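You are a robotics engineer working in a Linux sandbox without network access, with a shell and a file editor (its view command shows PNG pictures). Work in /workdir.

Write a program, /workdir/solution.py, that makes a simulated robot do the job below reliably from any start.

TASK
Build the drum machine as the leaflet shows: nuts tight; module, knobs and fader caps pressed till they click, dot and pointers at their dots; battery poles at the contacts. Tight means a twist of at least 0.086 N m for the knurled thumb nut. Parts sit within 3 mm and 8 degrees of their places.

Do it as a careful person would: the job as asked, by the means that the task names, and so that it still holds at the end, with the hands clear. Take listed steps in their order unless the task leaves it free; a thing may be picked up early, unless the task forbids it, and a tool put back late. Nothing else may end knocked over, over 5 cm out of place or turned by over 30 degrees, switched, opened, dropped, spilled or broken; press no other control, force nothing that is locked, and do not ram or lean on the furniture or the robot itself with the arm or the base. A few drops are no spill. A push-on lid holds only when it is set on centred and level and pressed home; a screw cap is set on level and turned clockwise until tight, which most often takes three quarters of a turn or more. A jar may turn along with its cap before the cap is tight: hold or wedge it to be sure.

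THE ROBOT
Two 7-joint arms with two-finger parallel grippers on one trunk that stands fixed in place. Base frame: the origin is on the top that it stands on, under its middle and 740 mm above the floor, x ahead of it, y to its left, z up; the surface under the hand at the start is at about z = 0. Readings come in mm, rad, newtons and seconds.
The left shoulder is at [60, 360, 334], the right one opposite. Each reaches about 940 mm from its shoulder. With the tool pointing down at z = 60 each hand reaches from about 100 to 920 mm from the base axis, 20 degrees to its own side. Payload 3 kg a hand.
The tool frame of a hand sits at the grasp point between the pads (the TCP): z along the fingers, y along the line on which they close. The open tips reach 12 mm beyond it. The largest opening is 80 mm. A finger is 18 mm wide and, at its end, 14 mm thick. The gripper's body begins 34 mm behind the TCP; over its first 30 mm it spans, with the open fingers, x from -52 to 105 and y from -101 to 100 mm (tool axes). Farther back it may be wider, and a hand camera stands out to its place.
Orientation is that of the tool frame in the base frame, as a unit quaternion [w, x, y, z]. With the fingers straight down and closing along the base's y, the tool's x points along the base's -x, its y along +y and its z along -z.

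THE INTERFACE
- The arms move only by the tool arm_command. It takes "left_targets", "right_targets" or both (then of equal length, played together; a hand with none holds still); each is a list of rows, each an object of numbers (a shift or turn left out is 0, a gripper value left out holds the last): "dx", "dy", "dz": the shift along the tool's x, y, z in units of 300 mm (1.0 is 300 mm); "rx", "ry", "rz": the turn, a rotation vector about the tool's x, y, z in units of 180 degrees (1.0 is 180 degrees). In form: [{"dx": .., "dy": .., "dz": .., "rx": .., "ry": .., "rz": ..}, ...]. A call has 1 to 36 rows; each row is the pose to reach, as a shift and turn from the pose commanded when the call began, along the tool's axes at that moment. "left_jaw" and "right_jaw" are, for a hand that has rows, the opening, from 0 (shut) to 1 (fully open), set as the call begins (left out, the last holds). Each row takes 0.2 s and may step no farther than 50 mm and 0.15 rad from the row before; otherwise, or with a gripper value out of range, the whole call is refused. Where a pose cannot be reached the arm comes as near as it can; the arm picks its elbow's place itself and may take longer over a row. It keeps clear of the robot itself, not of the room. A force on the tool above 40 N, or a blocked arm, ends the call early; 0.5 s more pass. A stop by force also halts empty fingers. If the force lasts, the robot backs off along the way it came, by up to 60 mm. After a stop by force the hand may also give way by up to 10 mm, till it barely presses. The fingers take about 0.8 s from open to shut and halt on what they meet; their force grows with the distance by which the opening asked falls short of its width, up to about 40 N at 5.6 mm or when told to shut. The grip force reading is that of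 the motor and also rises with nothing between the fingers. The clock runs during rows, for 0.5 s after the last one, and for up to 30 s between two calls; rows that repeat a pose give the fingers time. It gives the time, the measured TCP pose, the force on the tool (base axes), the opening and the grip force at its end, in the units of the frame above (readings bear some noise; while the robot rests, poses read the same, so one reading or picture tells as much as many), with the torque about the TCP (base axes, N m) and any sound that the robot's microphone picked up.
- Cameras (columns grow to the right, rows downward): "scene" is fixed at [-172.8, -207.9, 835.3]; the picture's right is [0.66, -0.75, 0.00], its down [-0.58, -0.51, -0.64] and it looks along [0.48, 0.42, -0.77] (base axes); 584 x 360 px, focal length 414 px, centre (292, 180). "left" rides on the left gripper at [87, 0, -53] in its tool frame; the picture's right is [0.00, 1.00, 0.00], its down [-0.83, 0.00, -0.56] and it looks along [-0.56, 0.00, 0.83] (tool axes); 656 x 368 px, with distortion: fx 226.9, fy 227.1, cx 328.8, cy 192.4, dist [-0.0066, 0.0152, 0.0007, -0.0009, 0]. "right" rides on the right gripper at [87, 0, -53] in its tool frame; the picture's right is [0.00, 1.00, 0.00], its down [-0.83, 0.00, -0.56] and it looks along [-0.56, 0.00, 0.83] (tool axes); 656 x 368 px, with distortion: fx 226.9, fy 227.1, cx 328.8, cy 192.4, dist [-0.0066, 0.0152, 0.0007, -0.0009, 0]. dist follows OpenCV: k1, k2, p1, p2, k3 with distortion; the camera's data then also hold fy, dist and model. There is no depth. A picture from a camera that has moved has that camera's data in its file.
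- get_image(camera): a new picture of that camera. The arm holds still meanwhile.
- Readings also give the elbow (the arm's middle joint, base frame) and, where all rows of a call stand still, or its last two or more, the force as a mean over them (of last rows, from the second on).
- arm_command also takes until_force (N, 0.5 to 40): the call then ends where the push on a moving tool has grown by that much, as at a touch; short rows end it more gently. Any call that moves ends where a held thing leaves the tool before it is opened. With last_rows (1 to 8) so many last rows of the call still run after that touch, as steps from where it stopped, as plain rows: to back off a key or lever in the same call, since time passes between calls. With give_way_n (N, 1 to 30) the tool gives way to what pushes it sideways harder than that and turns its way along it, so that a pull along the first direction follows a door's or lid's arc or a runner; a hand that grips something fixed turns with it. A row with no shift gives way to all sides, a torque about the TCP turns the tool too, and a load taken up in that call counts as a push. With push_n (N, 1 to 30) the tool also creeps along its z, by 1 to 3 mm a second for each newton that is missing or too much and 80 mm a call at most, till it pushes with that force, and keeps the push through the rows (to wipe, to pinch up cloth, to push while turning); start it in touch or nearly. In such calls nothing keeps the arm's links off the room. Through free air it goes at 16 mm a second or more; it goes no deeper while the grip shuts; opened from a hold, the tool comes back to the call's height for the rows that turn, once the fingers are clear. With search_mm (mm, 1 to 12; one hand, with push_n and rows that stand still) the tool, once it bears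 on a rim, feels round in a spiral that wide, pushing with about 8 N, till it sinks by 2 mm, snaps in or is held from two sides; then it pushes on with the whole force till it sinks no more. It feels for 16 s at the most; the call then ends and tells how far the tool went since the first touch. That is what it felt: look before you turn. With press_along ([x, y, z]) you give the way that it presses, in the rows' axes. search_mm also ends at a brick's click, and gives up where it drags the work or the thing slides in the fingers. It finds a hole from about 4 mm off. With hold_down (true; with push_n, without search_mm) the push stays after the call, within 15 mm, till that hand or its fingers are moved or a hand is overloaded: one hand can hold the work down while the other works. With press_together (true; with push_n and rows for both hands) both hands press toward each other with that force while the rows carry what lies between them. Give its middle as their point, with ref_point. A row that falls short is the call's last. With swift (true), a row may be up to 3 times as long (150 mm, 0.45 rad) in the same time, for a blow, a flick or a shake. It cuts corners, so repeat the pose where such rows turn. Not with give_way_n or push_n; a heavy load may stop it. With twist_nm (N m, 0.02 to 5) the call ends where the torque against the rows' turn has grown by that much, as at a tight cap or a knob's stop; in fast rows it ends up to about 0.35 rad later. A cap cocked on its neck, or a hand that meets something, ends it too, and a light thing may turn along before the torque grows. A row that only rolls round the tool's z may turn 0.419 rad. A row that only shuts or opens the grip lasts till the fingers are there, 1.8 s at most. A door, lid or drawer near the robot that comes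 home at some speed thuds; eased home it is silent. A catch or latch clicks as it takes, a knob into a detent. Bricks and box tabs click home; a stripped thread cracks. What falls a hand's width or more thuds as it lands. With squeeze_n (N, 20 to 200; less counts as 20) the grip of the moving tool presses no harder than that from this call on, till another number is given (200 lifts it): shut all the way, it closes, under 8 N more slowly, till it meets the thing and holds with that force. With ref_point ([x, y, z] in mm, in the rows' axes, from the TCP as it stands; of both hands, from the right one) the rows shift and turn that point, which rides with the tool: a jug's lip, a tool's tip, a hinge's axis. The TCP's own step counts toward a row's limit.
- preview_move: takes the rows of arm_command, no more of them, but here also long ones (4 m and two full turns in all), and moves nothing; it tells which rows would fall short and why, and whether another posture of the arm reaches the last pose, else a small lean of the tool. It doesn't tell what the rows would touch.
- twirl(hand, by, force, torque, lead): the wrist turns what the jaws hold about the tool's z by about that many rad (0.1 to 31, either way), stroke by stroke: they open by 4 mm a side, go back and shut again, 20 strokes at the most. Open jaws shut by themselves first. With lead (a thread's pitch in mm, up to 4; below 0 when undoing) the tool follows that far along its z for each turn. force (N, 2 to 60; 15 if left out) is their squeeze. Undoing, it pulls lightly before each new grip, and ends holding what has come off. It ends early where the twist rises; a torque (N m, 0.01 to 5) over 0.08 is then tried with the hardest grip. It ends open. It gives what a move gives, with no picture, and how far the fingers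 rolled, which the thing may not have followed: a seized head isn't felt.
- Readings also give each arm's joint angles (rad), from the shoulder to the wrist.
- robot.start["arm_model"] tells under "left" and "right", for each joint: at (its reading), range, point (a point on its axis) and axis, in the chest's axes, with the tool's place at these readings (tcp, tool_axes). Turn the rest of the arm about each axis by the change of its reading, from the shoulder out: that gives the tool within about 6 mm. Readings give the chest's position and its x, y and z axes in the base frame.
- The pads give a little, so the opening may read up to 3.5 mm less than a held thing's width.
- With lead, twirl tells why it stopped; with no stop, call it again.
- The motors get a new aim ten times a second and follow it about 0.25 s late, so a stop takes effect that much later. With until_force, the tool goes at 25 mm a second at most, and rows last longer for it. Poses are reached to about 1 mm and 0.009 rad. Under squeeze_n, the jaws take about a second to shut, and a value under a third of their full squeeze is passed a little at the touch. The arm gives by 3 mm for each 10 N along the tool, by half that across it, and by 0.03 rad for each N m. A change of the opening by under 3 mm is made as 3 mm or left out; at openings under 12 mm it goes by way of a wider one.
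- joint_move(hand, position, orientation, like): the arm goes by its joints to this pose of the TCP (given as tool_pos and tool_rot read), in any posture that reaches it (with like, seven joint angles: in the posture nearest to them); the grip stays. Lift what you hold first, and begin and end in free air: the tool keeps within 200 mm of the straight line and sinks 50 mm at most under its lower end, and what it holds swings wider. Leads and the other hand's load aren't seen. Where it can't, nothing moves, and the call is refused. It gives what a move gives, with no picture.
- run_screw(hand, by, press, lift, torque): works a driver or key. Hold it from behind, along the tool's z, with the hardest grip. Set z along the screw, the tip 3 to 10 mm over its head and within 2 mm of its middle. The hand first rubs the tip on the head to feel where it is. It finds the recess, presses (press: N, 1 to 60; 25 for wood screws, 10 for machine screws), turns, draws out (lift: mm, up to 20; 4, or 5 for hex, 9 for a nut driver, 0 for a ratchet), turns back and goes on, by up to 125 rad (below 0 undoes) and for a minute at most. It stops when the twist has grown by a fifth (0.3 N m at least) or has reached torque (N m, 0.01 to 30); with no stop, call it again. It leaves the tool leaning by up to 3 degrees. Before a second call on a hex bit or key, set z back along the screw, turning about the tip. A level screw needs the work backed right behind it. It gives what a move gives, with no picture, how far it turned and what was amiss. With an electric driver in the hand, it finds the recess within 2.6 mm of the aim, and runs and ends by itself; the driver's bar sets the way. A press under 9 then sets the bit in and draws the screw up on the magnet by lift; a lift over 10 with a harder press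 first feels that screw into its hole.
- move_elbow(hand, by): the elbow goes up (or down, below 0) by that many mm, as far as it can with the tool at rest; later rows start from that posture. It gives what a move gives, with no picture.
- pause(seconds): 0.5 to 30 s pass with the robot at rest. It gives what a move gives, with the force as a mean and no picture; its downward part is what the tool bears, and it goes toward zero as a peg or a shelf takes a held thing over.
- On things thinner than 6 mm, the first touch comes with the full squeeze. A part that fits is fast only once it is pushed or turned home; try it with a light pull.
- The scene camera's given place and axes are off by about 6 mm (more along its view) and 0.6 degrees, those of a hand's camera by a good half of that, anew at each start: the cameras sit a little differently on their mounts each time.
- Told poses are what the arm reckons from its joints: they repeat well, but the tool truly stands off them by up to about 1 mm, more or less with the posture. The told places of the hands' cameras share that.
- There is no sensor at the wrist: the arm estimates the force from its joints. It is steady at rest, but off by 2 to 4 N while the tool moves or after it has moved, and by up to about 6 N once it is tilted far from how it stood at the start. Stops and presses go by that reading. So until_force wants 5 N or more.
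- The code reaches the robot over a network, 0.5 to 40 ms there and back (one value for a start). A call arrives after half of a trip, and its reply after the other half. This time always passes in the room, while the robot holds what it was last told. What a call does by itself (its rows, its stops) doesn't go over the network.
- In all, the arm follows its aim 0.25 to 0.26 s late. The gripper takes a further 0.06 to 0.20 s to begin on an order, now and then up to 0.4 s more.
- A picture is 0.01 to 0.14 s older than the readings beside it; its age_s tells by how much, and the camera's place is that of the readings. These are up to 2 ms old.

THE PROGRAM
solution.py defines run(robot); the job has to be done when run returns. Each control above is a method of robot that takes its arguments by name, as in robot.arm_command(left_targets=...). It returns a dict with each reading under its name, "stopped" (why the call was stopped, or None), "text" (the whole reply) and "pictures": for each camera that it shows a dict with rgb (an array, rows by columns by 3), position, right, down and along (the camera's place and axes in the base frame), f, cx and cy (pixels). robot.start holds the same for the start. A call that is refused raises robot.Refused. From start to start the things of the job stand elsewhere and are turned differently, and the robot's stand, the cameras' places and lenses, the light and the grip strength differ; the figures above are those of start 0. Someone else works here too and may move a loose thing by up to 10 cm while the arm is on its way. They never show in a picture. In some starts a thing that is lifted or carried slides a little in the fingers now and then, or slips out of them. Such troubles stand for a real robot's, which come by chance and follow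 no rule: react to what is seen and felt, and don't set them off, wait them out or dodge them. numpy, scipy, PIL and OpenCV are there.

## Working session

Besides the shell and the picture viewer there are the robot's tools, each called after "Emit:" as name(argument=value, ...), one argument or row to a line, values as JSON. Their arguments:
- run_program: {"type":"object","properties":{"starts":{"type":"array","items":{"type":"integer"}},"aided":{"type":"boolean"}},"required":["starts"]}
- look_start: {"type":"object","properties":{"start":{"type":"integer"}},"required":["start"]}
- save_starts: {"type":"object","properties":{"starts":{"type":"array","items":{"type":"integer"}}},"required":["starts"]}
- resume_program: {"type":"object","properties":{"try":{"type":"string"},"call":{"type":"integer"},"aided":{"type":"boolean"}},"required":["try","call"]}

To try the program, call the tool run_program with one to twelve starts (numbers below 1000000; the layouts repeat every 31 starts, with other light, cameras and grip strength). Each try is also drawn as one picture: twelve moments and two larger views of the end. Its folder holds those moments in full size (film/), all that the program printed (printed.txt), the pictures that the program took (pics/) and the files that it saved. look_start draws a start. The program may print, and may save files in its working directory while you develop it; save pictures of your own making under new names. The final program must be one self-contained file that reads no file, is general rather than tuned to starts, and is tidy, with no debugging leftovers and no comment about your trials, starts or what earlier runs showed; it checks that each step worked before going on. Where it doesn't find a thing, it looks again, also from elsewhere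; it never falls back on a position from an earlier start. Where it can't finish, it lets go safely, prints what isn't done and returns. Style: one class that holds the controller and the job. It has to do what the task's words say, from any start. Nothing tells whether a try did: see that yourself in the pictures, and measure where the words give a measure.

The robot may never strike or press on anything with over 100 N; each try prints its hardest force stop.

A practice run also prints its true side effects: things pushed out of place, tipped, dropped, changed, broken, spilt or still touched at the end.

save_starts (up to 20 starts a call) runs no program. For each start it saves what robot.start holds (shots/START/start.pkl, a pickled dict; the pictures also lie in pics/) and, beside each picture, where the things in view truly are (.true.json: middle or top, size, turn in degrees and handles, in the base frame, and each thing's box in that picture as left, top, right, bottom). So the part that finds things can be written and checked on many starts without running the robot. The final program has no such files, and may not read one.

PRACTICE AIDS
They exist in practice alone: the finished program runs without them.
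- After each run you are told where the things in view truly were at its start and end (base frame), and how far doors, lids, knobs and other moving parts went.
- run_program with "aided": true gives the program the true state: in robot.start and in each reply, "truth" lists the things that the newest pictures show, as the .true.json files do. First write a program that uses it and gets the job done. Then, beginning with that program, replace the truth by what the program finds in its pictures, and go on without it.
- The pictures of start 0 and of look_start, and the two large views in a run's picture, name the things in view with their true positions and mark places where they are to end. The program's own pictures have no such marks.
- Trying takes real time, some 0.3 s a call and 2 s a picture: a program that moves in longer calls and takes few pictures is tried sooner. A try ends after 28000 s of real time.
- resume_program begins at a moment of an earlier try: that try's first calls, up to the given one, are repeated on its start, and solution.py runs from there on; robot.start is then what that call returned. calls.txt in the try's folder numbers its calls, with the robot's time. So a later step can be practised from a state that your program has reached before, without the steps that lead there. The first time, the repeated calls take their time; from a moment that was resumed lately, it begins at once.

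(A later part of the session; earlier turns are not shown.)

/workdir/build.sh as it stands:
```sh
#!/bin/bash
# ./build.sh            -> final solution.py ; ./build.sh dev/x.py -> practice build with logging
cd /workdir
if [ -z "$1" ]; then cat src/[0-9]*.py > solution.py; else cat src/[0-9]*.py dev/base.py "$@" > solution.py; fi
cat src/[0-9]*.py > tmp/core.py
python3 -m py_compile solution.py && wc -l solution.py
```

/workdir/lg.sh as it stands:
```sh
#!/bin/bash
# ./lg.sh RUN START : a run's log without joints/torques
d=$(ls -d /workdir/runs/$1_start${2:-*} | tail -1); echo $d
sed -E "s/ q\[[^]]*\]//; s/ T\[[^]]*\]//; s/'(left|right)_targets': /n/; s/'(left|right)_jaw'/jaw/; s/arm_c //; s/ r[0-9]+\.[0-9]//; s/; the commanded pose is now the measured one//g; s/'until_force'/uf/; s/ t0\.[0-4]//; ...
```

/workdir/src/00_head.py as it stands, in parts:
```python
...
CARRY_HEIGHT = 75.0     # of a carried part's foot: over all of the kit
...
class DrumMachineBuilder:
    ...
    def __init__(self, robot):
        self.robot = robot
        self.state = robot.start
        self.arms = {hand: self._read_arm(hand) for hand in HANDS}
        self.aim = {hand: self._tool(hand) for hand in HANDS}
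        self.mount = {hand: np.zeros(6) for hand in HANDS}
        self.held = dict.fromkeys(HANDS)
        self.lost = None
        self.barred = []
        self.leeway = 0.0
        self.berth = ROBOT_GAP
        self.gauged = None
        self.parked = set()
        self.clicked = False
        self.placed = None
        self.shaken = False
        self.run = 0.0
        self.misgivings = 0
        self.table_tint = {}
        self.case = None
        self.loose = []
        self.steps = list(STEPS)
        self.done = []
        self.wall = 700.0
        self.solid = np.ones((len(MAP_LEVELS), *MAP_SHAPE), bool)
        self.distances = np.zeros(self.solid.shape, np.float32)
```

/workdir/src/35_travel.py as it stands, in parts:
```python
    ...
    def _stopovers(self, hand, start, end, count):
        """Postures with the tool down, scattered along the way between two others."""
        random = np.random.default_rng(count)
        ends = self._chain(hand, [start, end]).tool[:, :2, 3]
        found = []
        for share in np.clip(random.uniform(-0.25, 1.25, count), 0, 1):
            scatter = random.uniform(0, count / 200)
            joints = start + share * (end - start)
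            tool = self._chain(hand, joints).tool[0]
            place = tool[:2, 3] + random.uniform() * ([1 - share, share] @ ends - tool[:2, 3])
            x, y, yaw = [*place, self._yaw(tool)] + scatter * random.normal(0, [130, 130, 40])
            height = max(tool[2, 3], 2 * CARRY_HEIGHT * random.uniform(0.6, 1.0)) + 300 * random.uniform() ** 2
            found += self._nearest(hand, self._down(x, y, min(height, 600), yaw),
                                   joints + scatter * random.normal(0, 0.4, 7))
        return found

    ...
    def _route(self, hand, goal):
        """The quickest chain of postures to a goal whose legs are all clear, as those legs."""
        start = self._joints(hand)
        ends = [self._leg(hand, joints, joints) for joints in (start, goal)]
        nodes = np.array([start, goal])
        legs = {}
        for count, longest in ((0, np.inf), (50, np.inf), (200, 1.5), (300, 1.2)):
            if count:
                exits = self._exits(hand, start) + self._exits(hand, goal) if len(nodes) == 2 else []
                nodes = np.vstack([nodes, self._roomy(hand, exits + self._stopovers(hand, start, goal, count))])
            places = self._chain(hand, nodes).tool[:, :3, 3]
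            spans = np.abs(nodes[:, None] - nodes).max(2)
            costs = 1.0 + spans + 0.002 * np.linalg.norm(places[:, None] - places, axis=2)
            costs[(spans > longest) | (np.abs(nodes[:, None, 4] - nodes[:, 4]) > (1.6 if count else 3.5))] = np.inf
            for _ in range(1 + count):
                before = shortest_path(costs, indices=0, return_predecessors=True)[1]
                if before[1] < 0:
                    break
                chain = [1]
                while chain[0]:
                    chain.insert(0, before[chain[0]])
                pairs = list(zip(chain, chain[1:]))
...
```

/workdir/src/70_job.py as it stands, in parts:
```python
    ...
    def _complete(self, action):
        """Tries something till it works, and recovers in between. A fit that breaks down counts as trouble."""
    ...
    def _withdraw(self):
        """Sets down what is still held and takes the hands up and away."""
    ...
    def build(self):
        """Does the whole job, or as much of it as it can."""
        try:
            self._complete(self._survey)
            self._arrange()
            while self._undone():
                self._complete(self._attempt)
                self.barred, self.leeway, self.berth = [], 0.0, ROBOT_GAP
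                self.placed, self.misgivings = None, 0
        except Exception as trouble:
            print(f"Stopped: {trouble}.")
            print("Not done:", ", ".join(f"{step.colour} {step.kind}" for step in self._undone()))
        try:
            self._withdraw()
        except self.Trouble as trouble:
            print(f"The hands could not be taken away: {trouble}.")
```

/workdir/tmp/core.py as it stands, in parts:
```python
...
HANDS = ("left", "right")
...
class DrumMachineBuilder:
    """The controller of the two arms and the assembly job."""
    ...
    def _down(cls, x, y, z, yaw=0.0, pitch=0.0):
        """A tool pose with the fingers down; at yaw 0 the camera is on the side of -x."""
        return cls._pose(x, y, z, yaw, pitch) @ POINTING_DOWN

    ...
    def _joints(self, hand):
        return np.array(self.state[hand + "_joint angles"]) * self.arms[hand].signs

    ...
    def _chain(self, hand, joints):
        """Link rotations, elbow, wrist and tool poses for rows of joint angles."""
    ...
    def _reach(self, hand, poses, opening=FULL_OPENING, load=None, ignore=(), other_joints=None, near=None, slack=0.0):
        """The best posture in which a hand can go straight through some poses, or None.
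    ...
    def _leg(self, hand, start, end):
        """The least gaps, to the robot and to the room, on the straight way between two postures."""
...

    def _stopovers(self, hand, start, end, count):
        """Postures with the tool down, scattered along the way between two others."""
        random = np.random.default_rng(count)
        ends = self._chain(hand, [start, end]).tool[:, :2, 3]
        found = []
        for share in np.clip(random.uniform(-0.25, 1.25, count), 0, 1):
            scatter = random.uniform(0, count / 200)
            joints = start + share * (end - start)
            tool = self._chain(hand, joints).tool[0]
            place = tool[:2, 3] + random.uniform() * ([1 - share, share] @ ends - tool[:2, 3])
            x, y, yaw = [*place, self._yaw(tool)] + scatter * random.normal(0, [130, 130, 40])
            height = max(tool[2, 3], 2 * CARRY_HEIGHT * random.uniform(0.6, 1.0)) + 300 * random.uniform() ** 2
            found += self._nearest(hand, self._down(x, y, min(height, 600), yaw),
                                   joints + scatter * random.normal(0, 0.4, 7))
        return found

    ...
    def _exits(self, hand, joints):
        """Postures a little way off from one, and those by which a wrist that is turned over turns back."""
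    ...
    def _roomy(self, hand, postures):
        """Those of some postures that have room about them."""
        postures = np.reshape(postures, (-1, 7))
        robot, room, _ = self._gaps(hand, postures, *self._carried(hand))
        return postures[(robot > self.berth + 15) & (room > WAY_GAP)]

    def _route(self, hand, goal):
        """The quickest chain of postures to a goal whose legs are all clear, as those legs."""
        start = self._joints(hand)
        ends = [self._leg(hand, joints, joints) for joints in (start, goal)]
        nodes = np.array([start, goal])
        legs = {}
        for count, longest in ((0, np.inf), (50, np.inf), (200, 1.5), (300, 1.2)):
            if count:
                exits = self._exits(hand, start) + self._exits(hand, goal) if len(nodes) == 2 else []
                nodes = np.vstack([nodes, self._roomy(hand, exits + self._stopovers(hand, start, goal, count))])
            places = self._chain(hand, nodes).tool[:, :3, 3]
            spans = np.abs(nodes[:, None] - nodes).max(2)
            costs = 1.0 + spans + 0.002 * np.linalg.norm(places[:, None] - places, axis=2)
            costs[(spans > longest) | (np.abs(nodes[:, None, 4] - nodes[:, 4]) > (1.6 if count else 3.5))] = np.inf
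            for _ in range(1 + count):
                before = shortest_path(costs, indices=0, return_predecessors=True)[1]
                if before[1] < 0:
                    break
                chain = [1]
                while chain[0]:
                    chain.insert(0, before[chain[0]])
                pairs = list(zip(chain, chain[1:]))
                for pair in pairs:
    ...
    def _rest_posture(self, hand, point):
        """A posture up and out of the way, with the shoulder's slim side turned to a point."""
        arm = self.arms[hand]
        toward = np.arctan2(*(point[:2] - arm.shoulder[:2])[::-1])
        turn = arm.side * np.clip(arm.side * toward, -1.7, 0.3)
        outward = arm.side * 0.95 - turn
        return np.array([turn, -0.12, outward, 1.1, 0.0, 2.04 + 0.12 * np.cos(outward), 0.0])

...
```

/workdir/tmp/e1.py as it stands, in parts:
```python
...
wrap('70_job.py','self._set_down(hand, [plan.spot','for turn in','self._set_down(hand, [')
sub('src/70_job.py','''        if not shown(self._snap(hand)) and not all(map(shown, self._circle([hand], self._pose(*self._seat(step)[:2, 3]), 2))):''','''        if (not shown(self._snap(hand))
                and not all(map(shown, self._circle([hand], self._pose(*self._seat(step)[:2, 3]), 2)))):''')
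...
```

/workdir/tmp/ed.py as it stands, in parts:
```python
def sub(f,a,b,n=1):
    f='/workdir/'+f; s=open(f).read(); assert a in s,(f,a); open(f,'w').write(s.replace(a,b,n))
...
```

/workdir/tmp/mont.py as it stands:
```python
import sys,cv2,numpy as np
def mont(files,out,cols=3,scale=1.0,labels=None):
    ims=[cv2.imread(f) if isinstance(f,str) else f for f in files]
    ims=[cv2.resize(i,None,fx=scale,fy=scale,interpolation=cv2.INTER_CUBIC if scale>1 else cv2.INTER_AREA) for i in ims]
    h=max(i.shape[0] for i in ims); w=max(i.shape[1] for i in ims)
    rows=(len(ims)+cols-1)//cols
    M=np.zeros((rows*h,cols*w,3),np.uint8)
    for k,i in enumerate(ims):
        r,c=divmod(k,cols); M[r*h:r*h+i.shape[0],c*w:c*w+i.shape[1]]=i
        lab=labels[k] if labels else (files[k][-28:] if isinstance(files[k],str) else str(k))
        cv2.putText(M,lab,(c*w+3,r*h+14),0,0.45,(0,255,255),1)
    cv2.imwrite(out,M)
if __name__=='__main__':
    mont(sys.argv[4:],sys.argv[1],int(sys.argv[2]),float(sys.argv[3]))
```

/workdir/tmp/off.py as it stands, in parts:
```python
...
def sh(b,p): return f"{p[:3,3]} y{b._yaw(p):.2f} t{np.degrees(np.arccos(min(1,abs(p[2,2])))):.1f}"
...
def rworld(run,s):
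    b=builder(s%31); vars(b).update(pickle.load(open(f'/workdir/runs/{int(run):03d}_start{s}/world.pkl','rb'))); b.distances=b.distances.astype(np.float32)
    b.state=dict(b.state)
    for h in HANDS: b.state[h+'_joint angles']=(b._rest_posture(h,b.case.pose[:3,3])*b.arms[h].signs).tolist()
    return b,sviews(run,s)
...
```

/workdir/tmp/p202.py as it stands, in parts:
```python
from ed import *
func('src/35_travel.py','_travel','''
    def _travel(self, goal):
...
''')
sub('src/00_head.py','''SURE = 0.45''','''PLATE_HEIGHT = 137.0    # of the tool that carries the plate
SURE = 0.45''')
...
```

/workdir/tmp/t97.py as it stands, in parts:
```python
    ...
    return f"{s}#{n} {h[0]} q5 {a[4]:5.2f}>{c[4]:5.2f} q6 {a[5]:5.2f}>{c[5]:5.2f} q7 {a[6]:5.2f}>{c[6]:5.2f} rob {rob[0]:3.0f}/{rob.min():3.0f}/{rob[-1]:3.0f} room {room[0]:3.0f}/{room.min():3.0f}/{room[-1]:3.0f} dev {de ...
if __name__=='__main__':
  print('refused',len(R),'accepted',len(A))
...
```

```bash
cd /workdir; ./lg.sh 054 450 | grep -n "HOVER left" | head -2; ./lg.sh 054 450 | grep -v "fit " | sed -n '150,330p' | cut -c1-220 | grep -v "^ #[0-9]* pic" | sed -E 's/head pan.*//' | sed -n '30,110p'; grep -n "^ *#19[0-9]\|^ *#200" runs/054_start450/log.txt | cut -c1-260
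```

```text
279: HOVER left [182.18 -397.48 0. ] y-0.0 grip [0.1 0. 19.42] y180.0 t27.0 w 29 cost 13.1
282: HOVER left [182.18 -397.48 0. ] y-0.0 grip [0.1 0. 19.42] y180.0 t27.0 w 29 cost 13.1
 #153 r {n1} -> [252.3 -397.5 114.9] y44.8 F[0.8, -0.5, 2.0] w80.0 g0.0 t268 
 #155 r {n7} -> [305.4 -378.6 150. ] y85.2 t8.6 F[-1.4, -1.2, 1.9] w80.0 g0.1 t270 
 #156 joint r {} -> [374. -350. 153.1] y-164.7 t11.6 F[-2.0, 0.3, 3.4] w80.0 g0.2 t273 
 #157 joint r {} -> [289. -385.9 133.7] y-67.9 t5.2 F[0.7, 0.6, 2.2] w80.0 g0.0 t276 
 #158 r {n4} -> [251.7 -397.9 115.1] y-44.9 F[1.6, -0.1, 3.4] w80.0 g0.0 t278 
 #159 r {n1} -> [251.7 -397.7 115.3] y-45.0 F[1.5, -0.2, 3.3] w80.0 g0.1 t278 
 #161 r {n2} -> [286.3 -376.5 122.7] y-45.2 t1.6 F[-1.4, -1.1, 2.3] w80.0 g0.1 t280 
 #162 joint r {} -> [321.7 -327.2 115.5] y-45.2 F[1.0, -1.6, 3.2] w80.0 g0.1 t281 
 #163 joint r {} -> [283.1 -378.8 117.3] y-155.0 t0.9 F[1.5, -0.2, 3.4] w80.0 g0.1 t284 
 #164 r {n16} -> [251.7 -397.3 115.1] y135.0 F[1.9, -0.6, 2.3] w80.0 g0.0 t288 
 #165 r {n1} -> [251.8 -397.3 115.1] y135.1 F[2.0, -0.6, 2.3] w80.0 g0.1 t288 
TROUBLE attempt neither hand can bring the nut to its seat @ ['_fetch']
 #167 r {n2} -> [322.2 -398. 113.9] y135.0 F[-1.3, -1.1, 2.5] w80.0 g0.1 t290 
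STEP 0 nut yellow t290 real 379 call 167
RELENT 16.0 8.0 5
 #168 joint r {} -> [284.2 -400.2 121.9] y160.8 t0.9 F[1.7, -1.3, 2.7] w80.0 g0.0 t295 
 #169 r {n3} -> [252.1 -397.6 114.9] y179.9 F[-0.8, -0.4, 2.0] w80.0 g0.0 t296 
 #170 r {n1} -> [252.1 -397.6 115. ] y179.9 F[-1.1, -0.4, 1.9] w80.0 g0.0 t297 
 #172 r {n2} -> [294.7 -368.5 116.6] y179.9 t0.8 F[-0.6, -0.4, 2.2] w80.0 g0.0 t298 
 #173 joint r {} -> [321.5 -327.9 114.6] y179.7 F[-1.3, 0.7, 1.8] w80.0 g0.1 t299 
 #174 joint r {} -> [291.5 -371.9 117.8] y112.3 t0.8 F[2.1, 0.5, -0.1] w80.0 g0.1 t302 
 #175 r {n15} -> [252. -398. 115.3] y45.0 F[1.2, 1.2, 1.8] w80.0 g0.1 t305 
 #176 r {n1} -> [252.1 -398. 115.2] y45.0 F[1.2, 1.2, 1.8] w80.0 g0.1 t306 
 #178 r {n8} -> [308.9 -377.1 151.7] y89.4 t9.2 F[-0.8, -1.6, 1.5] w80.0 g0.0 t308 
 #179 joint r {} -> [373.9 -351.3 153.8] y-164.8 t11.5 F[-0.5, -0.3, 3.1] w80.0 g0.0 t311 
 #180 joint r {} -> [288.4 -386.1 133.1] y-67.7 t5.2 F[-0.1, 0.4, 1.9] w80.0 g0.1 t314 
 #181 r {n4} -> [251.8 -397.7 114.1] y-45.0 F[1.0, 0.1, 1.7] w80.0 g0.0 t315 
 #182 r {n1} -> [251.8 -397.5 114.4] y-45.0 F[1.0, 0.2, 1.7] w80.0 g0.0 t316 
 #184 r {n2} -> [289.7 -373.3 122.2] y-45.2 t1.6 F[0.2, -0.9, 1.9] w80.0 g0.0 t317 
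 #185 joint r {} -> [321.5 -327.9 114.8] y-45.3 t0.5 F[-1.2, -1.5, 1.4] w80.0 g0.2 t319 
 #186 joint r {} -> [281.9 -380.5 116.9] y-159.1 t1.0 F[1.6, 0.8, 3.4] w80.0 g0.0 t322 
 #187 r {n15} -> [252. -397.6 114.7] y135.1 F[-0.6, -0.6, 0.9] w80.0 g0.1 t325 
 #188 r {n1} -> [252.1 -397.6 114.7] y135.2 F[-0.8, -0.5, 0.9] w80.0 g0.1 t326 
TROUBLE attempt neither hand can bring the nut to its seat @ ['_fetch']
 #190 r {n2} -> [322.5 -398.3 115. ] y135.2 F[-1.6, -1.1, 2.2] w80.0 g0.1 t328 
STEP 0 nut yellow t328 real 422 call 190
 HOVER left [182.18 -397.48 0. ] y-0.0 grip [0.1 0. 19.42] y180.0 t27.0 w 29 cost 13.1
TROUBLE attempt the right hand has no clear way @ ['_fetch', '_hover', '_hover', '_hover', '_view_from', '_take_over', '_park', '_travel', '_route']
STEP 0 nut yellow t328 real 428 call 190
 HOVER left [182.18 -397.48 0. ] y-0.0 grip [0.1 0. 19.42] y180.0 t27.0 w 29 cost 13.1
TROUBLE attempt the right hand has no clear way @ ['_fetch', '_hover', '_hover', '_hover', '_view_from', '_take_over', '_park', '_travel', '_route']
STEP 0 nut yellow t328 real 433 call 190
 HOVER left [182.18 -397.48 0. ] y-0.0 grip [0.1 0. 19.42] y180.0 t27.0 w 29 cost 13.1
TROUBLE attempt the right hand has no clear way @ ['_fetch', '_hover', '_hover', '_hover', '_view_from', '_take_over', '_park', '_travel', '_route']
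STEP 0 nut yellow t328 real 438 call 190
 HOVER left [182.18 -397.48 0. ] y-0.0 grip [0.1 0. 19.42] y180.0 t27.0 w 29 cost 13.1
TROUBLE attempt the right hand has no clear way @ ['_fetch', '_hover', '_hover', '_hover', '_view_from', '_take_over', '_park', '_travel', '_route']
STEP 0 nut yellow t328 real 442 call 190
 HOVER left [182.18 -397.48 0. ] y-0.0 grip [0.1 0. 19.42] y180.0 t27.0 w 29 cost 13.1
TROUBLE attempt the right hand has no clear way @ ['_fetch', '_hover', '_hover', '_hover', '_view_from', '_take_over', '_park', '_travel', '_route']
STEP 0 nut yellow t328 real 447 call 190
 HOVER left [182.18 -397.48 0. ] y-0.0 grip [0.1 0. 19.42] y180.0 t27.0 w 29 cost 13.1
TROUBLE attempt the right hand has no clear way @ ['_fetch', '_hover', '_hover', '_hover', '_view_from', '_take_over', '_park', '_travel', '_route']
STEP 0 nut yellow t328 real 452 call 190
 HOVER left [182.18 -397.48 0. ] y-0.0 grip [0.1 0. 19.42] y180.0 t27.0 w 29 cost 13.1
TROUBLE attempt the right hand has no clear way @ ['_fetch', '_hover', '_hover', '_hover', '_view_from', '_take_over', '_park', '_travel', '_route']
STEP 0 nut yellow t328 real 457 call 190
 HOVER left [182.18 -397.48 0. ] y-0.0 grip [0.1 0. 19.42] y180.0 t27.0 w 29 cost 13.1
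TROUBLE attempt the right hand has no clear way @ ['_fetch', '_hover', '_hover', '_hover', '_view_from', '_take_over', '_park', '_travel', '_route']
STEP 0 nut yellow t328 real 462 call 190
 HOVER left [182.18 -397.48 0. ] y-0.0 grip [0.1 0. 19.42] y180.0 t27.0 w 29 cost 13.1
TROUBLE attempt the right hand has no clear way @ ['_fetch', '_hover', '_hover', '_hover', '_view_from', '_take_over', '_park', '_travel', '_route']
STEP 0 nut yellow t328 real 467 call 190
 HOVER left [182.18 -397.48 0. ] y-0.0 grip [0.1 0. 19.42] y180.0 t27.0 w 29 cost 13.1
TROUBLE attempt the right hand has no clear way @ ['_fetch', '_hover', '_hover', '_hover', '_view_from', '_take_over', '_park', '_travel', '_route']
STEP 0 nut yellow t328 real 473 call 190
 HOVER left [182.18 -397.48 0. ] y-0.0 grip [0.1 0. 19.42] y180.0 t27.0 w 29 cost 13.1
TROUBLE attempt the right hand has no clear way @ ['_fetch', '_hover', '_hover', '_hover', '_view_from', '_take_over', '_park', '_travel', '_route']
STEP 0 nut yellow t328 real 479 call 190
 HOVER left [182.18 -397.48 0. ] y-0.0 grip [0.1 0. 19.42] y180.0 t27.0 w 29 cost 13.1
TROUBLE attempt the right hand has no clear way @ ['_fetch', '_hover', '_hover', '_hover', '_view_from', '_take_over', '_park', '_travel', '_route']
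STEP 0 nut yellow t328 real 484 call 190
 HOVER left [182.18 -397.48 0. ] y-0.0 grip [0.1 0. 19.42] y180.0 t27.0 w 29 cost 13.1
TROUBLE attempt the right hand has no clear way @ ['_fetch', '_hover', '_hover', '_hover', '_view_from', '_take_over', '_park', '_travel', '_route']
STEP 0 nut yellow t328 real 488 call 190
 HOVER left [182.18 -397.48 0. ] y-0.0 grip [0.1 0. 19.42] y180.0 t27.0 w 29 cost 13.1
TROUBLE attempt the right hand has no clear way @ ['_fetch', '_hover', '_hover', '_hover', '_view_from', '_take_over', '_park', '_travel', '_route']
STEP 0 nut yellow t328 real 493 call 190
 HOVER left [182.18 -397.48 0. ] y-0.0 grip [0.1 0. 19.42] y180.0 t27.0 w 29 cost 13.1
TROUBLE attempt the right hand has no clear way @ ['_fetch', '_hover', '_hover', '_hover', '_view_from', '_take_over', '_park', '_travel', '_route']
STEP 0 nut yellow t328 real 498 call 190
276:  #190 arm_c r {'right_targets': 2} -> [ 322.5 -398.3  115. ] y135.2 t0.2 F[-1.6, -1.1, 2.2] T[0.09, -0.17, 0.03] w80.0 g0.1 q[-2.06 -0.43  1.69  2.7  -2.28 -0.56 -0.36] t328 r1.5  
```

```bash
cd /workdir; grep -n "joint r\|arm_c r" runs/054_start450/log.txt | sed -E 's/F\[.*q\[/q[/; s/head pan.*//' | cut -c1-170 | sed -n '12,200p' | awk 'NR<22 || NR>95' | head -60; cat > tmp/t208.py <<'E'
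from off import *
import time
b,V=rworld(54,450)
b.berth,b.leeway=16,8
print(b.arms['right'].signs, b.arms['right'].limits.T)
b.state['right_joint angles']=[-2.06,-0.43,1.69,2.7,-2.28,-0.56,-0.36]
b.state['left_joint angles']=(b._rest_posture('left',np.array([252,-398.]))*b.arms['left'].signs).tolist()
goal=b._rest_posture('right',np.array([216,-398.]))
s=b._joints('right')
print(sh(b,b._chain('right',s).tool[0]),goal)
for j in (s,goal):
    l=b._leg('right',j,j); print(l.robot,l.room)
ex=b._exits('right',s); print(len(ex),len(b._roomy('right',ex)))
for e in ex:
    l=b._leg('right',s,np.array(e)); le=b._leg('right',np.array(e),np.array(e))
    print(np.array(e),sh(b,l.tools[-1]),'leg %.0f %.0f'%(l.robot,l.room),l.tame,'end %.0f %.0f'%(le.robot,le.room))
try:
    t=time.time(); R=b._route('right',goal); print(len(R),time.time()-t)
except b.Trouble as e: print(e)
E
cd tmp; python3 t208.py
```

```text
36:  #35 arm_c r {'right_targets': 1} -> [309.  -25.9 115.3] y52.7 t0.1 q[ 0.97  0.07 -0.04  2.68  0.01  0.4   0.  ] t57 r0.7  
38:  #37 joint r {} -> [309.2 -25.8 114.7] y-127.2 t0.1 q[ 0.86  0.07  0.07  2.68 -0.01  0.4  -3.13] t62 r4.4  
39:  #38 arm_c r {'right_targets': 1} -> [309.2 -25.8 114.7] y-127.3 t0.1 q[ 0.86  0.07  0.07  2.68 -0.01  0.4  -3.13] t63 r1.2  
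41:  #40 joint r {} -> [309.5 -25.7 115.2] y142.7 t0.1 q[ 0.92  0.07  0.01  2.67 -0.    0.4  -1.56] t66 r2.4  
42:  #41 arm_c r {'right_targets': 1} -> [309.4 -25.8 115.2] y142.7 t0.1 q[ 0.92  0.07  0.02  2.67 -0.    0.4  -1.56] t66 r0.6  
52:  #43 joint r {} -> [ 566.9 -305.   404.5] y60.3 t0.1 q[ 0.96 -0.23 -0.79  2.06 -0.17  1.25 -0.81] t71 r3.5  
53:  #44 joint r {} -> [ 316.5 -785.7  673.9] y-54.3 t6.5 q[ 0.85 -0.13 -1.78  1.11 -0.02  2.    0.01] t74 r3.4  
75:  #55 joint r {} -> [ 283.  -722.9  720.6] y-53.9 t4.9 q[-0.21 -0.12 -0.74  1.1   0.01  2.13 -0.  ] t101 r9.4  
98:  #68 joint r {} -> [ 390.6 -599.   578.6] y31.4 t0.2 q[ 0.13 -0.5  -0.52  1.85 -0.24  1.73 -0.93] t126 r2.5  
99:  #69 joint r {} -> [ 509.5 -218.4  146.9] y137.9 t0.3 q[ 0.35  0.1  -0.04  2.5   0.01  0.54 -2.11] t128 r2.0  
100:  #70 joint r {} -> [472.2 -57.  185.4] y123.9 t30.8 q[ 0.71  0.1   0.09  2.5   1.34 -0.01 -2.73] t131 r2.9  
101:  #71 joint r {} -> [ 322.9 -187.3  153.4] y81.8 t11.7 q[ 0.65  0.1   0.17  2.5   2.71 -0.55 -3.38] t133 r3.0  
102:  #72 joint r {} -> [ 294.6 -374.6  135.6] y52.4 t5.9 q[ 1.19 -0.15 -1.    2.79  2.61 -0.43 -3.38] t136 r2.3  
103:  #73 arm_c r {'right_targets': 2} -> [ 251.8 -397.3  115. ] y45.2 t0.3 q[ 1.3  -0.27 -1.26  2.88  2.49 -0.42 -3.28] t137 r1.5  
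104:  #74 arm_c r {'right_targets': 1} -> [ 252.  -397.4  115.1] y45.2 t0.3 q[ 1.3  -0.27 -1.26  2.88  2.49 -0.42 -3.28] t137 r0.6  
106:  #76 arm_c r {'right_targets': 9} -> [ 301.3 -349.7  114.6] y-18.5 t0.8 q[ 1.97 -0.24 -1.77  2.71  2.62 -0.45 -2.14] t141 r2.7  
107:  #77 joint r {} -> [ 321.1 -328.1  114.6] y-45.0 t0.0 q[ 2.21 -0.25 -1.93  2.65  2.6  -0.46 -1.59] t142 r1.2  
108:  #78 joint r {} -> [ 283.2 -371.4  116.2] y-44.8 t0.8 q[ 1.63 -0.23 -1.51  2.78  2.6  -0.42 -1.74] t144 r1.8  
109:  #79 arm_c r {'right_targets': 2} -> [ 251.5 -398.2  114.8] y-44.8 t0.3 q[ 1.2  -0.19 -1.22  2.86  2.65 -0.39 -1.92] t145 r1.8  
110:  #80 arm_c r {'right_targets': 1} -> [ 251.6 -398.2  114.8] y-44.8 t0.2 q[ 1.21 -0.19 -1.22  2.86  2.65 -0.39 -1.92] t146 r0.7  
119:  #82 arm_c r {'right_targets': 3} -> [ 297.5 -399.4  138.9] y-60.6 t6.7 q[ 1.08 -0.12 -0.99  2.76  2.65 -0.45 -1.55] t151 r4.5  
249:  #172 arm_c r {'right_targets': 2} -> [ 294.7 -368.5  116.6] y179.9 t0.8 q[-1.79 -0.28  1.57  2.76 -2.49 -0.46 -0.82] t298 r0.9  
250:  #173 joint r {} -> [ 321.5 -327.9  114.6] y179.7 t0.2 q[-1.89 -0.31  1.82  2.66 -2.48 -0.49 -0.65] t299 r1.0  
251:  #174 joint r {} -> [ 291.5 -371.9  117.8] y112.3 t0.8 q[-1.77 -0.26  1.54  2.77 -2.53 -0.45  0.39] t302 r1.7  
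252:  #175 arm_c r {'right_targets': 15} -> [ 252.  -398.   115.3] y45.0 t0.1 q[-1.73 -0.35  1.26  2.92 -2.33 -0.47  1.11] t305 r3.5  
253:  #176 arm_c r {'right_targets': 1} -> [ 252.1 -398.   115.2] y45.0 t0.2 q[-1.73 -0.35  1.26  2.92 -2.33 -0.47  1.11] t306 r1.5  
255:  #178 arm_c r {'right_targets': 8} -> [ 308.9 -377.1  151.7] y89.4 t9.2 q[-1.31 -0.23  0.92  2.8  -2.43 -0.49  0.54] t308 r1.8  
256:  #179 joint r {} -> [ 373.9 -351.3  153.8] y-164.8 t11.5 q[-0.29  0.1   0.1   2.5  -2.77 -0.54 -0.77] t311 r1.8  
257:  #180 joint r {} -> [ 288.4 -386.1  133.1] y-67.7 t5.2 q[-1.29 -0.13  0.95  2.79 -2.68 -0.41 -2.72] t314 r2.9  
258:  #181 arm_c r {'right_targets': 4} -> [ 251.8 -397.7  114.1] y-45.0 t0.1 q[-1.46 -0.1   1.17  2.83 -2.88 -0.36 -2.9 ] t315 r1.0  
259:  #182 arm_c r {'right_targets': 1} -> [ 251.8 -397.5  114.4] y-45.0 t0.1 q[-1.46 -0.1   1.17  2.83 -2.88 -0.37 -2.9 ] t316 r0.6  
261:  #184 arm_c r {'right_targets': 2} -> [ 289.7 -373.3  122.2] y-45.2 t1.6 q[-1.69 -0.19  1.51  2.75 -2.73 -0.42 -2.91] t317 r0.9  
262:  #185 joint r {} -> [ 321.5 -327.9  114.8] y-45.3 t0.5 q[-1.93 -0.27  1.89  2.65 -2.57 -0.48 -2.9 ] t319 r1.4  
263:  #186 joint r {} -> [ 281.9 -380.5  116.9] y-159.1 t1.0 q[-1.75 -0.25  1.49  2.79 -2.56 -0.43 -1.17] t322 r2.7  
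264:  #187 arm_c r {'right_targets': 15} -> [ 252.  -397.6  114.7] y135.1 t0.3 q[-1.72 -0.33  1.26  2.91 -2.36 -0.45 -0.42] t325 r4.0  
265:  #188 arm_c r {'right_targets': 1} -> [ 252.1 -397.6  114.7] y135.2 t0.3 q[-1.72 -0.33  1.26  2.91 -2.36 -0.45 -0.42] t326 r0.8  
276:  #190 arm_c r {'right_targets': 2} -> [ 322.5 -398.3  115. ] y135.2 t0.2 q[-2.06 -0.43  1.69  2.7  -2.28 -0.56 -0.36] t328 r1.5  
[1. 1. 1. 1. 1. 1. 1.] [[-2.81 -1.68 -2.81  0.15 -2.81 -0.53 -3.6 ]
 [ 2.81  1.68  2.81  2.99  2.81  3.07  2.03]]
[ 320.72 -400.11  114.11] y135.46 t0.7 [-0.24 -0.12 -0.71  1.1   0.    2.13  0.  ]
97.22294257979385 17.07936001904894
388.9631315130249 271.0
43 26
[-2.22 -0.21  1.54  2.78 -2.63 -0.41 -0.38] [ 250.72 -470.11  114.11] y135.46 t0.7 leg 54 -2 True end 54 -2
[-1.72 -0.31  1.27  2.9  -2.42 -0.44 -0.36] [ 250.72 -400.11  114.11] y135.46 t0.7 leg 29 17 True end 29 46
[-1.38 -0.37  1.27  2.92 -2.32 -0.47 -0.12] [ 250.72 -330.11  114.11] y135.46 t0.7 leg 28 17 True end 28 67
[-2.47 -0.35  1.9   2.6  -2.45 -0.52 -0.4 ] [ 320.72 -470.11  114.11] y135.46 t0.7 leg 97 -2 True end 126 -2
[-2.58  1.02  1.88  2.98 -1.18  1.09 -1.98] [ 320.72 -470.11  159.11] y135.46 t0.7 leg 16 0 False end 16 27
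[-2.1  -0.37  1.74  2.68 -2.38 -0.52 -0.26] [ 320.72 -400.11  114.11] y135.46 t0.7 leg 97 17 True end 103 17
[-1.83 -0.36  1.75  2.68 -2.39 -0.52  0.02] [ 320.72 -330.11  114.11] y135.46 t0.7 leg 97 17 True end 100 45
[-2.19  0.35  1.68  2.83 -0.84  0.5  -2.1 ] [ 390.72 -470.11  114.11] y135.46 t0.7 leg 62 -3 True end 67 3
[-2.35  0.64  1.86  2.81 -0.95  0.8  -2.02] [ 390.72 -470.11  159.11] y135.46 t0.7 leg 66 -3 True end 72 27
[-2.06  0.42  1.72  2.86 -0.93  0.54 -1.84] [ 390.72 -400.11  114.11] y135.46 t0.7 leg 54 -3 False end 55 3
[-2.22  0.67  1.91  2.85 -0.96  0.81 -1.82] [ 390.72 -400.11  159.11] y135.46 t0.7 leg 59 -3 True end 62 26
[-1.88  0.39  1.75  2.87 -0.89  0.52 -1.66] [ 390.72 -330.11  114.11] y135.46 t0.7 leg 54 7 False end 56 28
[-2.06  0.6   1.97  2.87 -0.88  0.76 -1.66] [ 390.72 -330.11  159.11] y135.46 t0.7 leg 59 5 True end 65 66
[-1.15  0.1   0.    2.5  -0.    0.54 -0.57] [ 251.1  -790.07  146.81] y-33.23 t0.1 leg 95 -22 False end 213 5
[-1.15  0.1   0.    2.5  -0.    0.54 -0.79] [ 251.1  -790.07  146.81] y-21.04 t0.1 leg 95 -22 False end 213 -4
[-1.15  0.1   0.    2.5  -1.38  0.   -0.47] [ 343.4  -785.22  185.12] y41.89 t31.0 leg 97 -18 True end 162 -10
[-1.15  0.1   0.    2.5  -1.38  0.   -0.79] [ 343.4  -785.22  185.12] y61.94 t31.0 leg 97 -18 True end 162 -10
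[-1.15  0.1   0.    2.5  -2.75 -0.54 -0.36] [ 247.87 -611.82  153.63] y115.51 t11.5 leg 97 -37 True end 173 -22
[-1.15  0.1   0.    2.5  -2.75 -0.54 -0.79] [ 247.87 -611.82  153.63] y140.21 t11.5 leg 97 -37 True end 173 -22
[-0.65  0.1   0.    2.5  -0.    0.54 -0.57] [ 433.89 -645.8   146.81] y-4.58 t0.1 leg 95 3 False end 213 29
[-0.65  0.1   0.    2.5  -0.    0.54 -0.79] [ 433.89 -645.8   146.81] y7.61 t0.1 leg 95 3 False end 213 21
[-0.65  0.1   0.    2.5  -1.38  0.   -0.47] [ 512.57 -597.29  185.12] y70.54 t31.0 leg 97 9 True end 162 9
[-0.65  0.1   0.    2.5  -1.38  0.   -0.79] [ 512.57 -597.29  185.12] y90.59 t31.0 leg 97 9 True end 162 9
[-0.65  0.1   0.    2.5  -2.75 -0.54 -0.36] [ 345.6  -490.93  153.63] y144.16 t11.5 leg 97 -2 True end 173 -2
[-0.65  0.1   0.    2.5  -2.75 -0.54 -0.79] [ 345.6  -490.93  153.63] y168.86 t11.5 leg 97 -9 True end 173 -9
[-0.15  0.1   0.    2.5  -0.    0.54 -0.57] [ 525.14 -431.56  146.81] y24.07 t0.1 leg 95 3 False end 213 43
[-0.15  0.1   0.    2.5  -0.    0.54 -0.79] [ 525.14 -431.56  146.81] y36.25 t0.1 leg 95 3 False end 213 33
[-0.15  0.1   0.    2.5  -1.38  0.   -0.47] [ 570.93 -351.27  185.12] y99.19 t31.0 leg 97 14 True end 162 63
[-0.15  0.1   0.    2.5  -1.38  0.   -0.79] [ 570.93 -351.27  185.12] y119.23 t31.0 leg 97 11 True end 162 47
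[-0.15  0.1   0.    2.5  -2.75 -0.54 -0.36] [ 373.4  -337.98  153.63] y172.81 t11.5 leg 97 17 True end 173 39
[-0.15  0.1   0.    2.5  -2.75 -0.54 -0.79] [ 373.4  -337.98  153.63] y-162.49 t11.5 leg 97 17 True end 173 42
[ 0.35  0.1   0.    2.5  -0.    0.54 -0.57] [ 502.51 -199.8   146.81] y52.71 t0.1 leg 95 13 False end 213 47
[ 0.35  0.1   0.    2.5  -0.    0.54 -0.79] [ 502.51 -199.8   146.81] y64.90 t0.1 leg 95 13 False end 213 35
[ 0.35  0.1   0.    2.5  -1.38  0.   -0.47] [ 504.2  -107.39  185.12] y127.84 t31.0 leg 97 15 True end 162 81
[ 0.35  0.1   0.    2.5  -1.38  0.   -0.79] [ 504.2  -107.39  185.12] y147.88 t31.0 leg 97 15 True end 162 89
[ 0.35  0.1   0.    2.5  -2.75 -0.54 -0.36] [ 324.48 -190.42  153.63] y-158.54 t11.5 leg 97 17 True end 173 127
[ 0.35  0.1   0.    2.5  -2.75 -0.54 -0.79] [ 324.48 -190.42  153.63] y-133.85 t11.5 leg 97 17 True end 173 128
[ 0.85  0.1   0.    2.5  -0.    0.54 -0.57] [371.53  -7.27 146.81] y81.36 t0.1 leg 95 13 False end 213 129
[ 0.85  0.1   0.    2.5  -0.    0.54 -0.79] [371.53  -7.27 146.81] y93.55 t0.1 leg 95 13 False end 213 129
[ 0.85  0.1   0.    2.5  -1.38  0.   -0.47] [328.71  74.65 185.12] y156.48 t31.0 leg 97 14 True end 162 144
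[ 0.85  0.1   0.    2.5  -1.38  0.   -0.79] [328.71  74.65 185.12] y176.53 t31.0 leg 97 14 True end 162 147
[ 0.85  0.1   0.    2.5  -2.75 -0.54 -0.36] [210.8  -84.38 153.63] y-129.90 t11.5 leg 97 16 True end 173 116
[ 0.85  0.1   0.    2.5  -2.75 -0.54 -0.79] [210.8  -84.38 153.63] y-105.20 t11.5 leg 97 16 True end 173 115
the right hand has no clear way
```

```bash
cd /workdir/tmp; cat > t209.py <<'E'
from off import *
import time,core,inspect,textwrap,sys
from multiprocessing import Pool
def variant(rounds,power=1):
    src=textwrap.dedent(inspect.getsource(DrumMachineBuilder._route))
    src=src.replace('for count, longest in ((0, np.inf), (50, np.inf), (200, 1.5), (300, 1.2)):',f'for count, longest, tries in {rounds}:').replace('range(1 + count)','range(tries)').replace('1.0 + spans +',f'1.0 + spans ** {power} +')
    ns=dict(vars(core)); ns['inf']=np.inf; exec(src,ns); return ns['_route']
src=textwrap.dedent(inspect.getsource(DrumMachineBuilder._stopovers)).replace('np.random.default_rng(count)','self.random')
ns=dict(vars(core)); exec(src,ns); DrumMachineBuilder._stopovers=ns['_stopovers']
inf=np.inf
VAR={'old':variant(((0,inf,1),(50,inf,51),(200,1.5,201),(300,1.2,301))),
     'more':variant(((0,inf,1),(50,inf,250),(200,1.5,201),(300,1.2,301))),
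     'two':variant(((0,inf,1),(50,inf,51),(200,2.1,300),(300,1.2,301))),
     'sq':variant(((0,inf,1),(50,inf,100),(200,2.1,300),(300,1.5,301)),2)}
def job(a):
    name,seed=a
    b,V=rworld(54,450); b.berth,b.leeway=16,8
    b.state['right_joint angles']=[-2.06,-0.43,1.69,2.7,-2.28,-0.56,-0.36]
    b.state['left_joint angles']=(b._rest_posture('left',np.array([252,-398.]))*b.arms['left'].signs).tolist()
    goal=b._rest_posture('right',np.array([216,-398.])); b.random=np.random.default_rng(seed)
    t=time.process_time()
    try: n=len(VAR[name](b,'right',goal))
    except b.Trouble: n=0
    return name,n,round(time.process_time()-t,1)
if __name__=='__main__':
  with Pool(4) as p:
    R=p.map(job,[(n,s) for n in VAR for s in range(8)])
  for n in VAR: print(n,[r[1:] for r in R if r[0]==n])
E
nproc; OMP_NUM_THREADS=1 python3 t209.py
```

```text
2
old [(0, 1.0), (6, 0.7), (0, 1.0), (0, 1.0), (6, 0.8), (0, 1.1), (5, 0.8), (6, 0.8)]
more [(0, 1.9), (6, 1.6), (0, 1.9), (0, 1.9), (6, 1.6), (4, 1.3), (5, 1.7), (6, 1.7)]
two [(0, 2.8), (0, 2.6), (0, 2.7), (0, 2.5), (0, 2.7), (0, 2.7), (0, 2.6), (0, 2.7)]
sq [(0, 2.8), (5, 1.1), (5, 0.5), (5, 0.5), (5, 0.5), (5, 0.4), (5, 2.6), (5, 2.0)]
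```

```bash
cd /workdir/tmp; cat > t210.py <<'E'
from off import *
import time,core,inspect,textwrap,sys
from multiprocessing import Pool
def variant(*subs):
    src=textwrap.dedent(inspect.getsource(DrumMachineBuilder._route))
    for a,c in subs:
        assert a in src,a; src=src.replace(a,c)
    ns=dict(vars(core)); exec(src,ns); return ns['_route']
src=textwrap.dedent(inspect.getsource(DrumMachineBuilder._stopovers)).replace('np.random.default_rng(count)','self.random')
ns=dict(vars(core)); exec(src,ns); DrumMachineBuilder._stopovers=ns['_stopovers']
nol=('(spans > longest) | ','')
VAR={'old':variant(),
     'sq':variant(nol,('1.0 + spans +','1.0 + spans ** power +'),('for count, longest in ((0, np.inf), (50, np.inf), (200, 1.5), (300, 1.2))','for count, power in ((0, 1), (50, 1), (200, 2), (300, 3))')),
     'sq2':variant(nol,('1.0 + spans +','1.0 + spans ** power +'),('for count, longest in ((0, np.inf), (50, np.inf), (200, 1.5), (300, 1.2))','for count, power in ((0, 1), (50, 1), (50, 2), (200, 2), (300, 3))')),
     'allsq':variant(nol,('1.0 + spans +','1.0 + spans ** power +'),('for count, longest in ((0, np.inf), (50, np.inf), (200, 1.5), (300, 1.2))','for count, power in ((0, 1), (50, 2), (200, 2), (300, 3))'))}
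W=[(54,450),(48,218),(48,224),(48,230),(48,238),(49,246),(49,247),(49,264),(48,242),(48,244)]
def job(w):
    b,V=rworld(*w); rng=np.random.default_rng(1); out=[]
    for k in range(400):
        hand=HANDS[k%2]; S=b.arms[hand].shoulder
        a=rng.uniform(-1.3,1.3); r=rng.uniform(170,300); p=S[:2]+r*np.array([np.cos(a),np.sin(a)])
        for h in HANDS: b.state[h+'_joint angles']=(b._rest_posture(h,np.r_[p])*b.arms[h].signs).tolist()
        g=b._reach(hand,[b._down(*p,rng.choice([92,115]),rng.uniform(0,360),rng.choice([0,0,0,-20,15]))])
        if not g or abs(g.joints[4])<1.2: continue
        rest=b._joints(hand); b.state[hand+'_joint angles']=(g.joints*b.arms[hand].signs).tolist()
        row=[]
        for name in VAR:
            b.random=np.random.default_rng(k); t=time.process_time()
            try: n=len(VAR[name](b,hand,rest))
            except b.Trouble: n=0
            row.append((n,time.process_time()-t))
        out.append(row)
        if len(out)>=16: break
    return out
if __name__=='__main__':
  with Pool(2) as p: R=np.array(sum(p.map(job,W),[]))
  print(len(R))
  for i,n in enumerate(VAR): print(n,'fail',(R[:,i,0]==0).sum(),'legs',R[R[:,i,0]>0,i,0].mean().round(2),'cpu',R[:,i,1].mean().round(2),R[:,i,1].max().round(1))
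E
time OMP_NUM_THREADS=1 python3 t210.py
```

```text
160
old fail 6 legs 4.01 cpu 0.56 3.1
sq fail 5 legs 3.97 cpu 0.92 4.9
sq2 fail 2 legs 4.13 cpu 1.14 4.8
allsq fail 5 legs 4.08 cpu 0.8 5.0
real	5m41.751s
user	9m10.787s
sys	0m0.291s
```

```bash
cd /workdir/tmp; python3 - <<'E'
from ed import *
sub('src/35_travel.py','''        random = np.random.default_rng(count)
''','')
sub('src/35_travel.py','np.clip(random.uniform(-0.25','np.clip(self.random.uniform(-0.25')
sub('src/35_travel.py','scatter = random.uniform(0','scatter = self.random.uniform(0')
sub('src/35_travel.py','+ random.uniform() * ([1','+ self.random.uniform() * ([1')
sub('src/35_travel.py','scatter * random.normal(0, [130','scatter * self.random.normal(0, [130')
sub('src/35_travel.py','''            height = max(tool[2, 3], 2 * CARRY_HEIGHT * random.uniform(0.6, 1.0)) + 300 * random.uniform() ** 2
''','''            height = max(tool[2, 3], CARRY_HEIGHT * self.random.uniform(1.2, 2.0)) + 300 * self.random.uniform() ** 2
''')
sub('src/35_travel.py','scatter * random.normal(0, 0.4, 7)','scatter * self.random.normal(0, 0.4, 7)')
sub('src/35_travel.py','''        """The quickest chain of postures to a goal whose legs are all clear, as those legs."""''','''        """The quickest chain of postures to a goal whose legs are all clear, as those legs.

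        While none is found, more postures are added and short legs are favoured more.
        """''')
sub('src/35_travel.py','for count, longest in ((0, np.inf), (50, np.inf), (200, 1.5), (300, 1.2)):','for count, power in ((0, 1), (50, 1), (50, 2), (200, 2), (300, 3)):')
sub('src/35_travel.py','costs = 1.0 + spans + 0.002','costs = 1.0 + spans ** power + 0.002')
sub('src/35_travel.py','costs[(spans > longest) | (np.abs(nodes[:, None, 4] - nodes[:, 4]) > (1.6 if count else 3.5))] = np.inf','costs[np.abs(nodes[:, None, 4] - nodes[:, 4]) > (1.6 if count else 3.5)] = np.inf')
sub('src/00_head.py','''        self.state = robot.start
''','''        self.state = robot.start
        self.random = np.random.default_rng(0)
''')
sub('src/70_job.py','''            self._withdraw()
        except self.Trouble as trouble:''','''            self._complete(self._withdraw)
        except Exception as trouble:''')
E
cd ..; grep -n "random" src/*.py; awk 'length>120' src/*.py; sed -n 120,200p dev/full.py; cat dev/base.py | head -80
```

```text
src/00_head.py:160:        self.random = np.random.default_rng(0)
src/35_travel.py:72:        for share in np.clip(self.random.uniform(-0.25, 1.25, count), 0, 1):
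src/35_travel.py:73:            scatter = self.random.uniform(0, count / 200)
src/35_travel.py:76:            place = tool[:2, 3] + self.random.uniform() * ([1 - share, share] @ ends - tool[:2, 3])
src/35_travel.py:77:            x, y, yaw = [*place, self._yaw(tool)] + scatter * self.random.normal(0, [130, 130, 40])
src/35_travel.py:78:            height = max(tool[2, 3], CARRY_HEIGHT * self.random.uniform(1.2, 2.0)) + 300 * self.random.uniform() ** 2
src/35_travel.py:80:                                   joints + scatter * self.random.normal(0, 0.4, 7))

    def _set_down(self, hand, spots):
        self.tag = 'setdown'; self.log('RELAY', hand, self.held[hand].thing.kind)
        return super()._set_down(hand, spots)

    def _align(self, hand, pose):
        super()._align(hand, pose); self.log('  ALIGNED', self._between(self._tool(hand), pose))

    def _insert(self, hand, step, grip):
        try: super()._insert(hand, step, grip)
        finally:
            if self.held[hand]: self.log('  INSERTED', step.kind, 'foot-rest', round(self._in_case(hand)[2, 3] - HANDLING[step.kind].rest, 1), 'off', self._between(self._seat(step) @ grip, self._tool(hand)))

    def _verify(self, hand, step):
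        self.tag = 'verify ' + step.kind
        try: super()._verify(hand, step)
        finally:
            seat = self._seat(step)[:2, 3]
            for t in self.truth or []:
                if 'case' in t['name'] or np.hypot(*(seat - t['centre'][:2])) < 15 and step.kind in t['name']:
                    self.log('    TRUTH', t['name'], t['centre'], t['yaw'], t['tilt'], t['foot_top_z'])


JOB = E


import pickle, time, traceback
np.set_printoptions(precision=2, suppress=True, linewidth=220)


class Spy:
    def __init__(self, robot):
        self.inner = robot

    def __getattr__(self, name):
        return getattr(self.inner, name)

    def get_image(self, **k):
        self.last = self.inner.get_image(**k)
        return self.last


class Dev(DrumMachineBuilder):
    def __init__(self, robot):
        self.f = open('log.txt', 'w'); self.pics = []; self.tag = ''; self.t0 = time.time(); self.ncall = 0
        self.truth = robot.start.get('truth')
        super().__init__(Spy(robot))

    def log(self, *a):
        print(*a, file=self.f, flush=True)

    def show(self, pose):
        tilt = np.degrees(np.arccos(np.clip(abs(pose[2, 2]), 0, 1)))
        return f"{pose[:3, 3]} y{self._yaw(pose):.1f} t{tilt:.1f}"

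    def _call(self, control, **arguments):
        t = time.time()
        hand = arguments.get('hand') or ('left' if 'left_targets' in arguments else 'right')
        opts = {k: (len(v) if k.endswith('targets') else (round(v * 80, 1) if k.endswith('jaw') else v)) for k, v in arguments.items() if k not in ('hand', 'orientation', 'like', 'position')}
        try:
            r = super()._call(control, **arguments)
        except self.Trouble as e:
            self.log('   REFUSED', control, opts, e, *(('to', np.array(arguments['position']), 'q', np.array(arguments['like']) * self.arms[hand].signs, 'from', self._joints(hand), 'other', self._joints(self._other(hand))) if control == 'joint_move' else ())); raise
        self.ncall += 1
        extra = ' | '.join(l for l in r['text'].split('\n') if not l.startswith(('left_', 'right_', 'chest', 'clock', 'left joints', 'right joints', 'truth')))
        self.log(f"  #{self.ncall} {control[:5]} {hand[0]} {opts} -> {self.show(self._tool(hand))} F{r[hand+'_force']} T{r[hand+'_torque']} w{r[hand+'_width']} g{r[hand+'_grip_force']} q{self._joints(hand)} t{r['clock']:.0f} r{time.time()-t:.1f}", ('STOP ' + str(r['stopped'])) if r['stopped'] else '', extra)
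        return r

    def _snap(self, camera):
        view = super()._snap(camera)
        self.ncall += 1
        self.truth = self.robot.last.get('truth')
        keep = SimpleNamespace(**{k: v for k, v in vars(view).items() if k not in ('rgb', 'light')}); keep.tag = self.tag; keep.truth = self.truth
        keep.mount = self.mount[camera].copy(); keep.case = None
        keep.joints = {h: self._joints(h) for h in HANDS}; keep.tools = {h: self._tool(h) for h in HANDS}
        view.index = keep.index = len(self.pics)
        self.log(f"  #{self.ncall} pic {len(self.pics)} {camera} {self.tag}")
        self.pics.append(keep)
        if len(self.pics) % 25 == 0: self.save()
        return view

    def save(self):
        pickle.dump(self.pics, open('meta.pkl', 'wb'))

    def main(self):
        self.build()


def run(robot):
    job = JOB(robot)
    try:
        job.main()
    except Exception:
        job.log(traceback.format_exc()); print(traceback.format_exc()[-120:])
    finally:
        job.log('real time', round(time.time() - job.t0), 'cpu', round(time.process_time()), 'calls', job.ncall)
        job.save()


JOB = Dev
```

```bash
cd /workdir; ./build.sh dev/xlib.py dev/full.py; cat sm.sh
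```

```text
2572 solution.py
#!/bin/bash
# ./sm.sh RUN START.. : what went unusually in a run
r=$1; shift
for s in "$@"; do echo "== $s"; ./lg.sh $r $s | awk '/^STEP/{st=$2" "$3; if(st==last) next; last=st; n++; tm=$5} /TROUBLE|SLIP|RELAY|GONE|NEW|MOVED|REFUSED|Error|FOUND.*None|VERIFY.*BAD|out of reach|thud|crack|SEARCH/{print "["st"] "$0} /real time/{print "last step", st, tm, $0}' | cut -c1-${W:-170}; done
```

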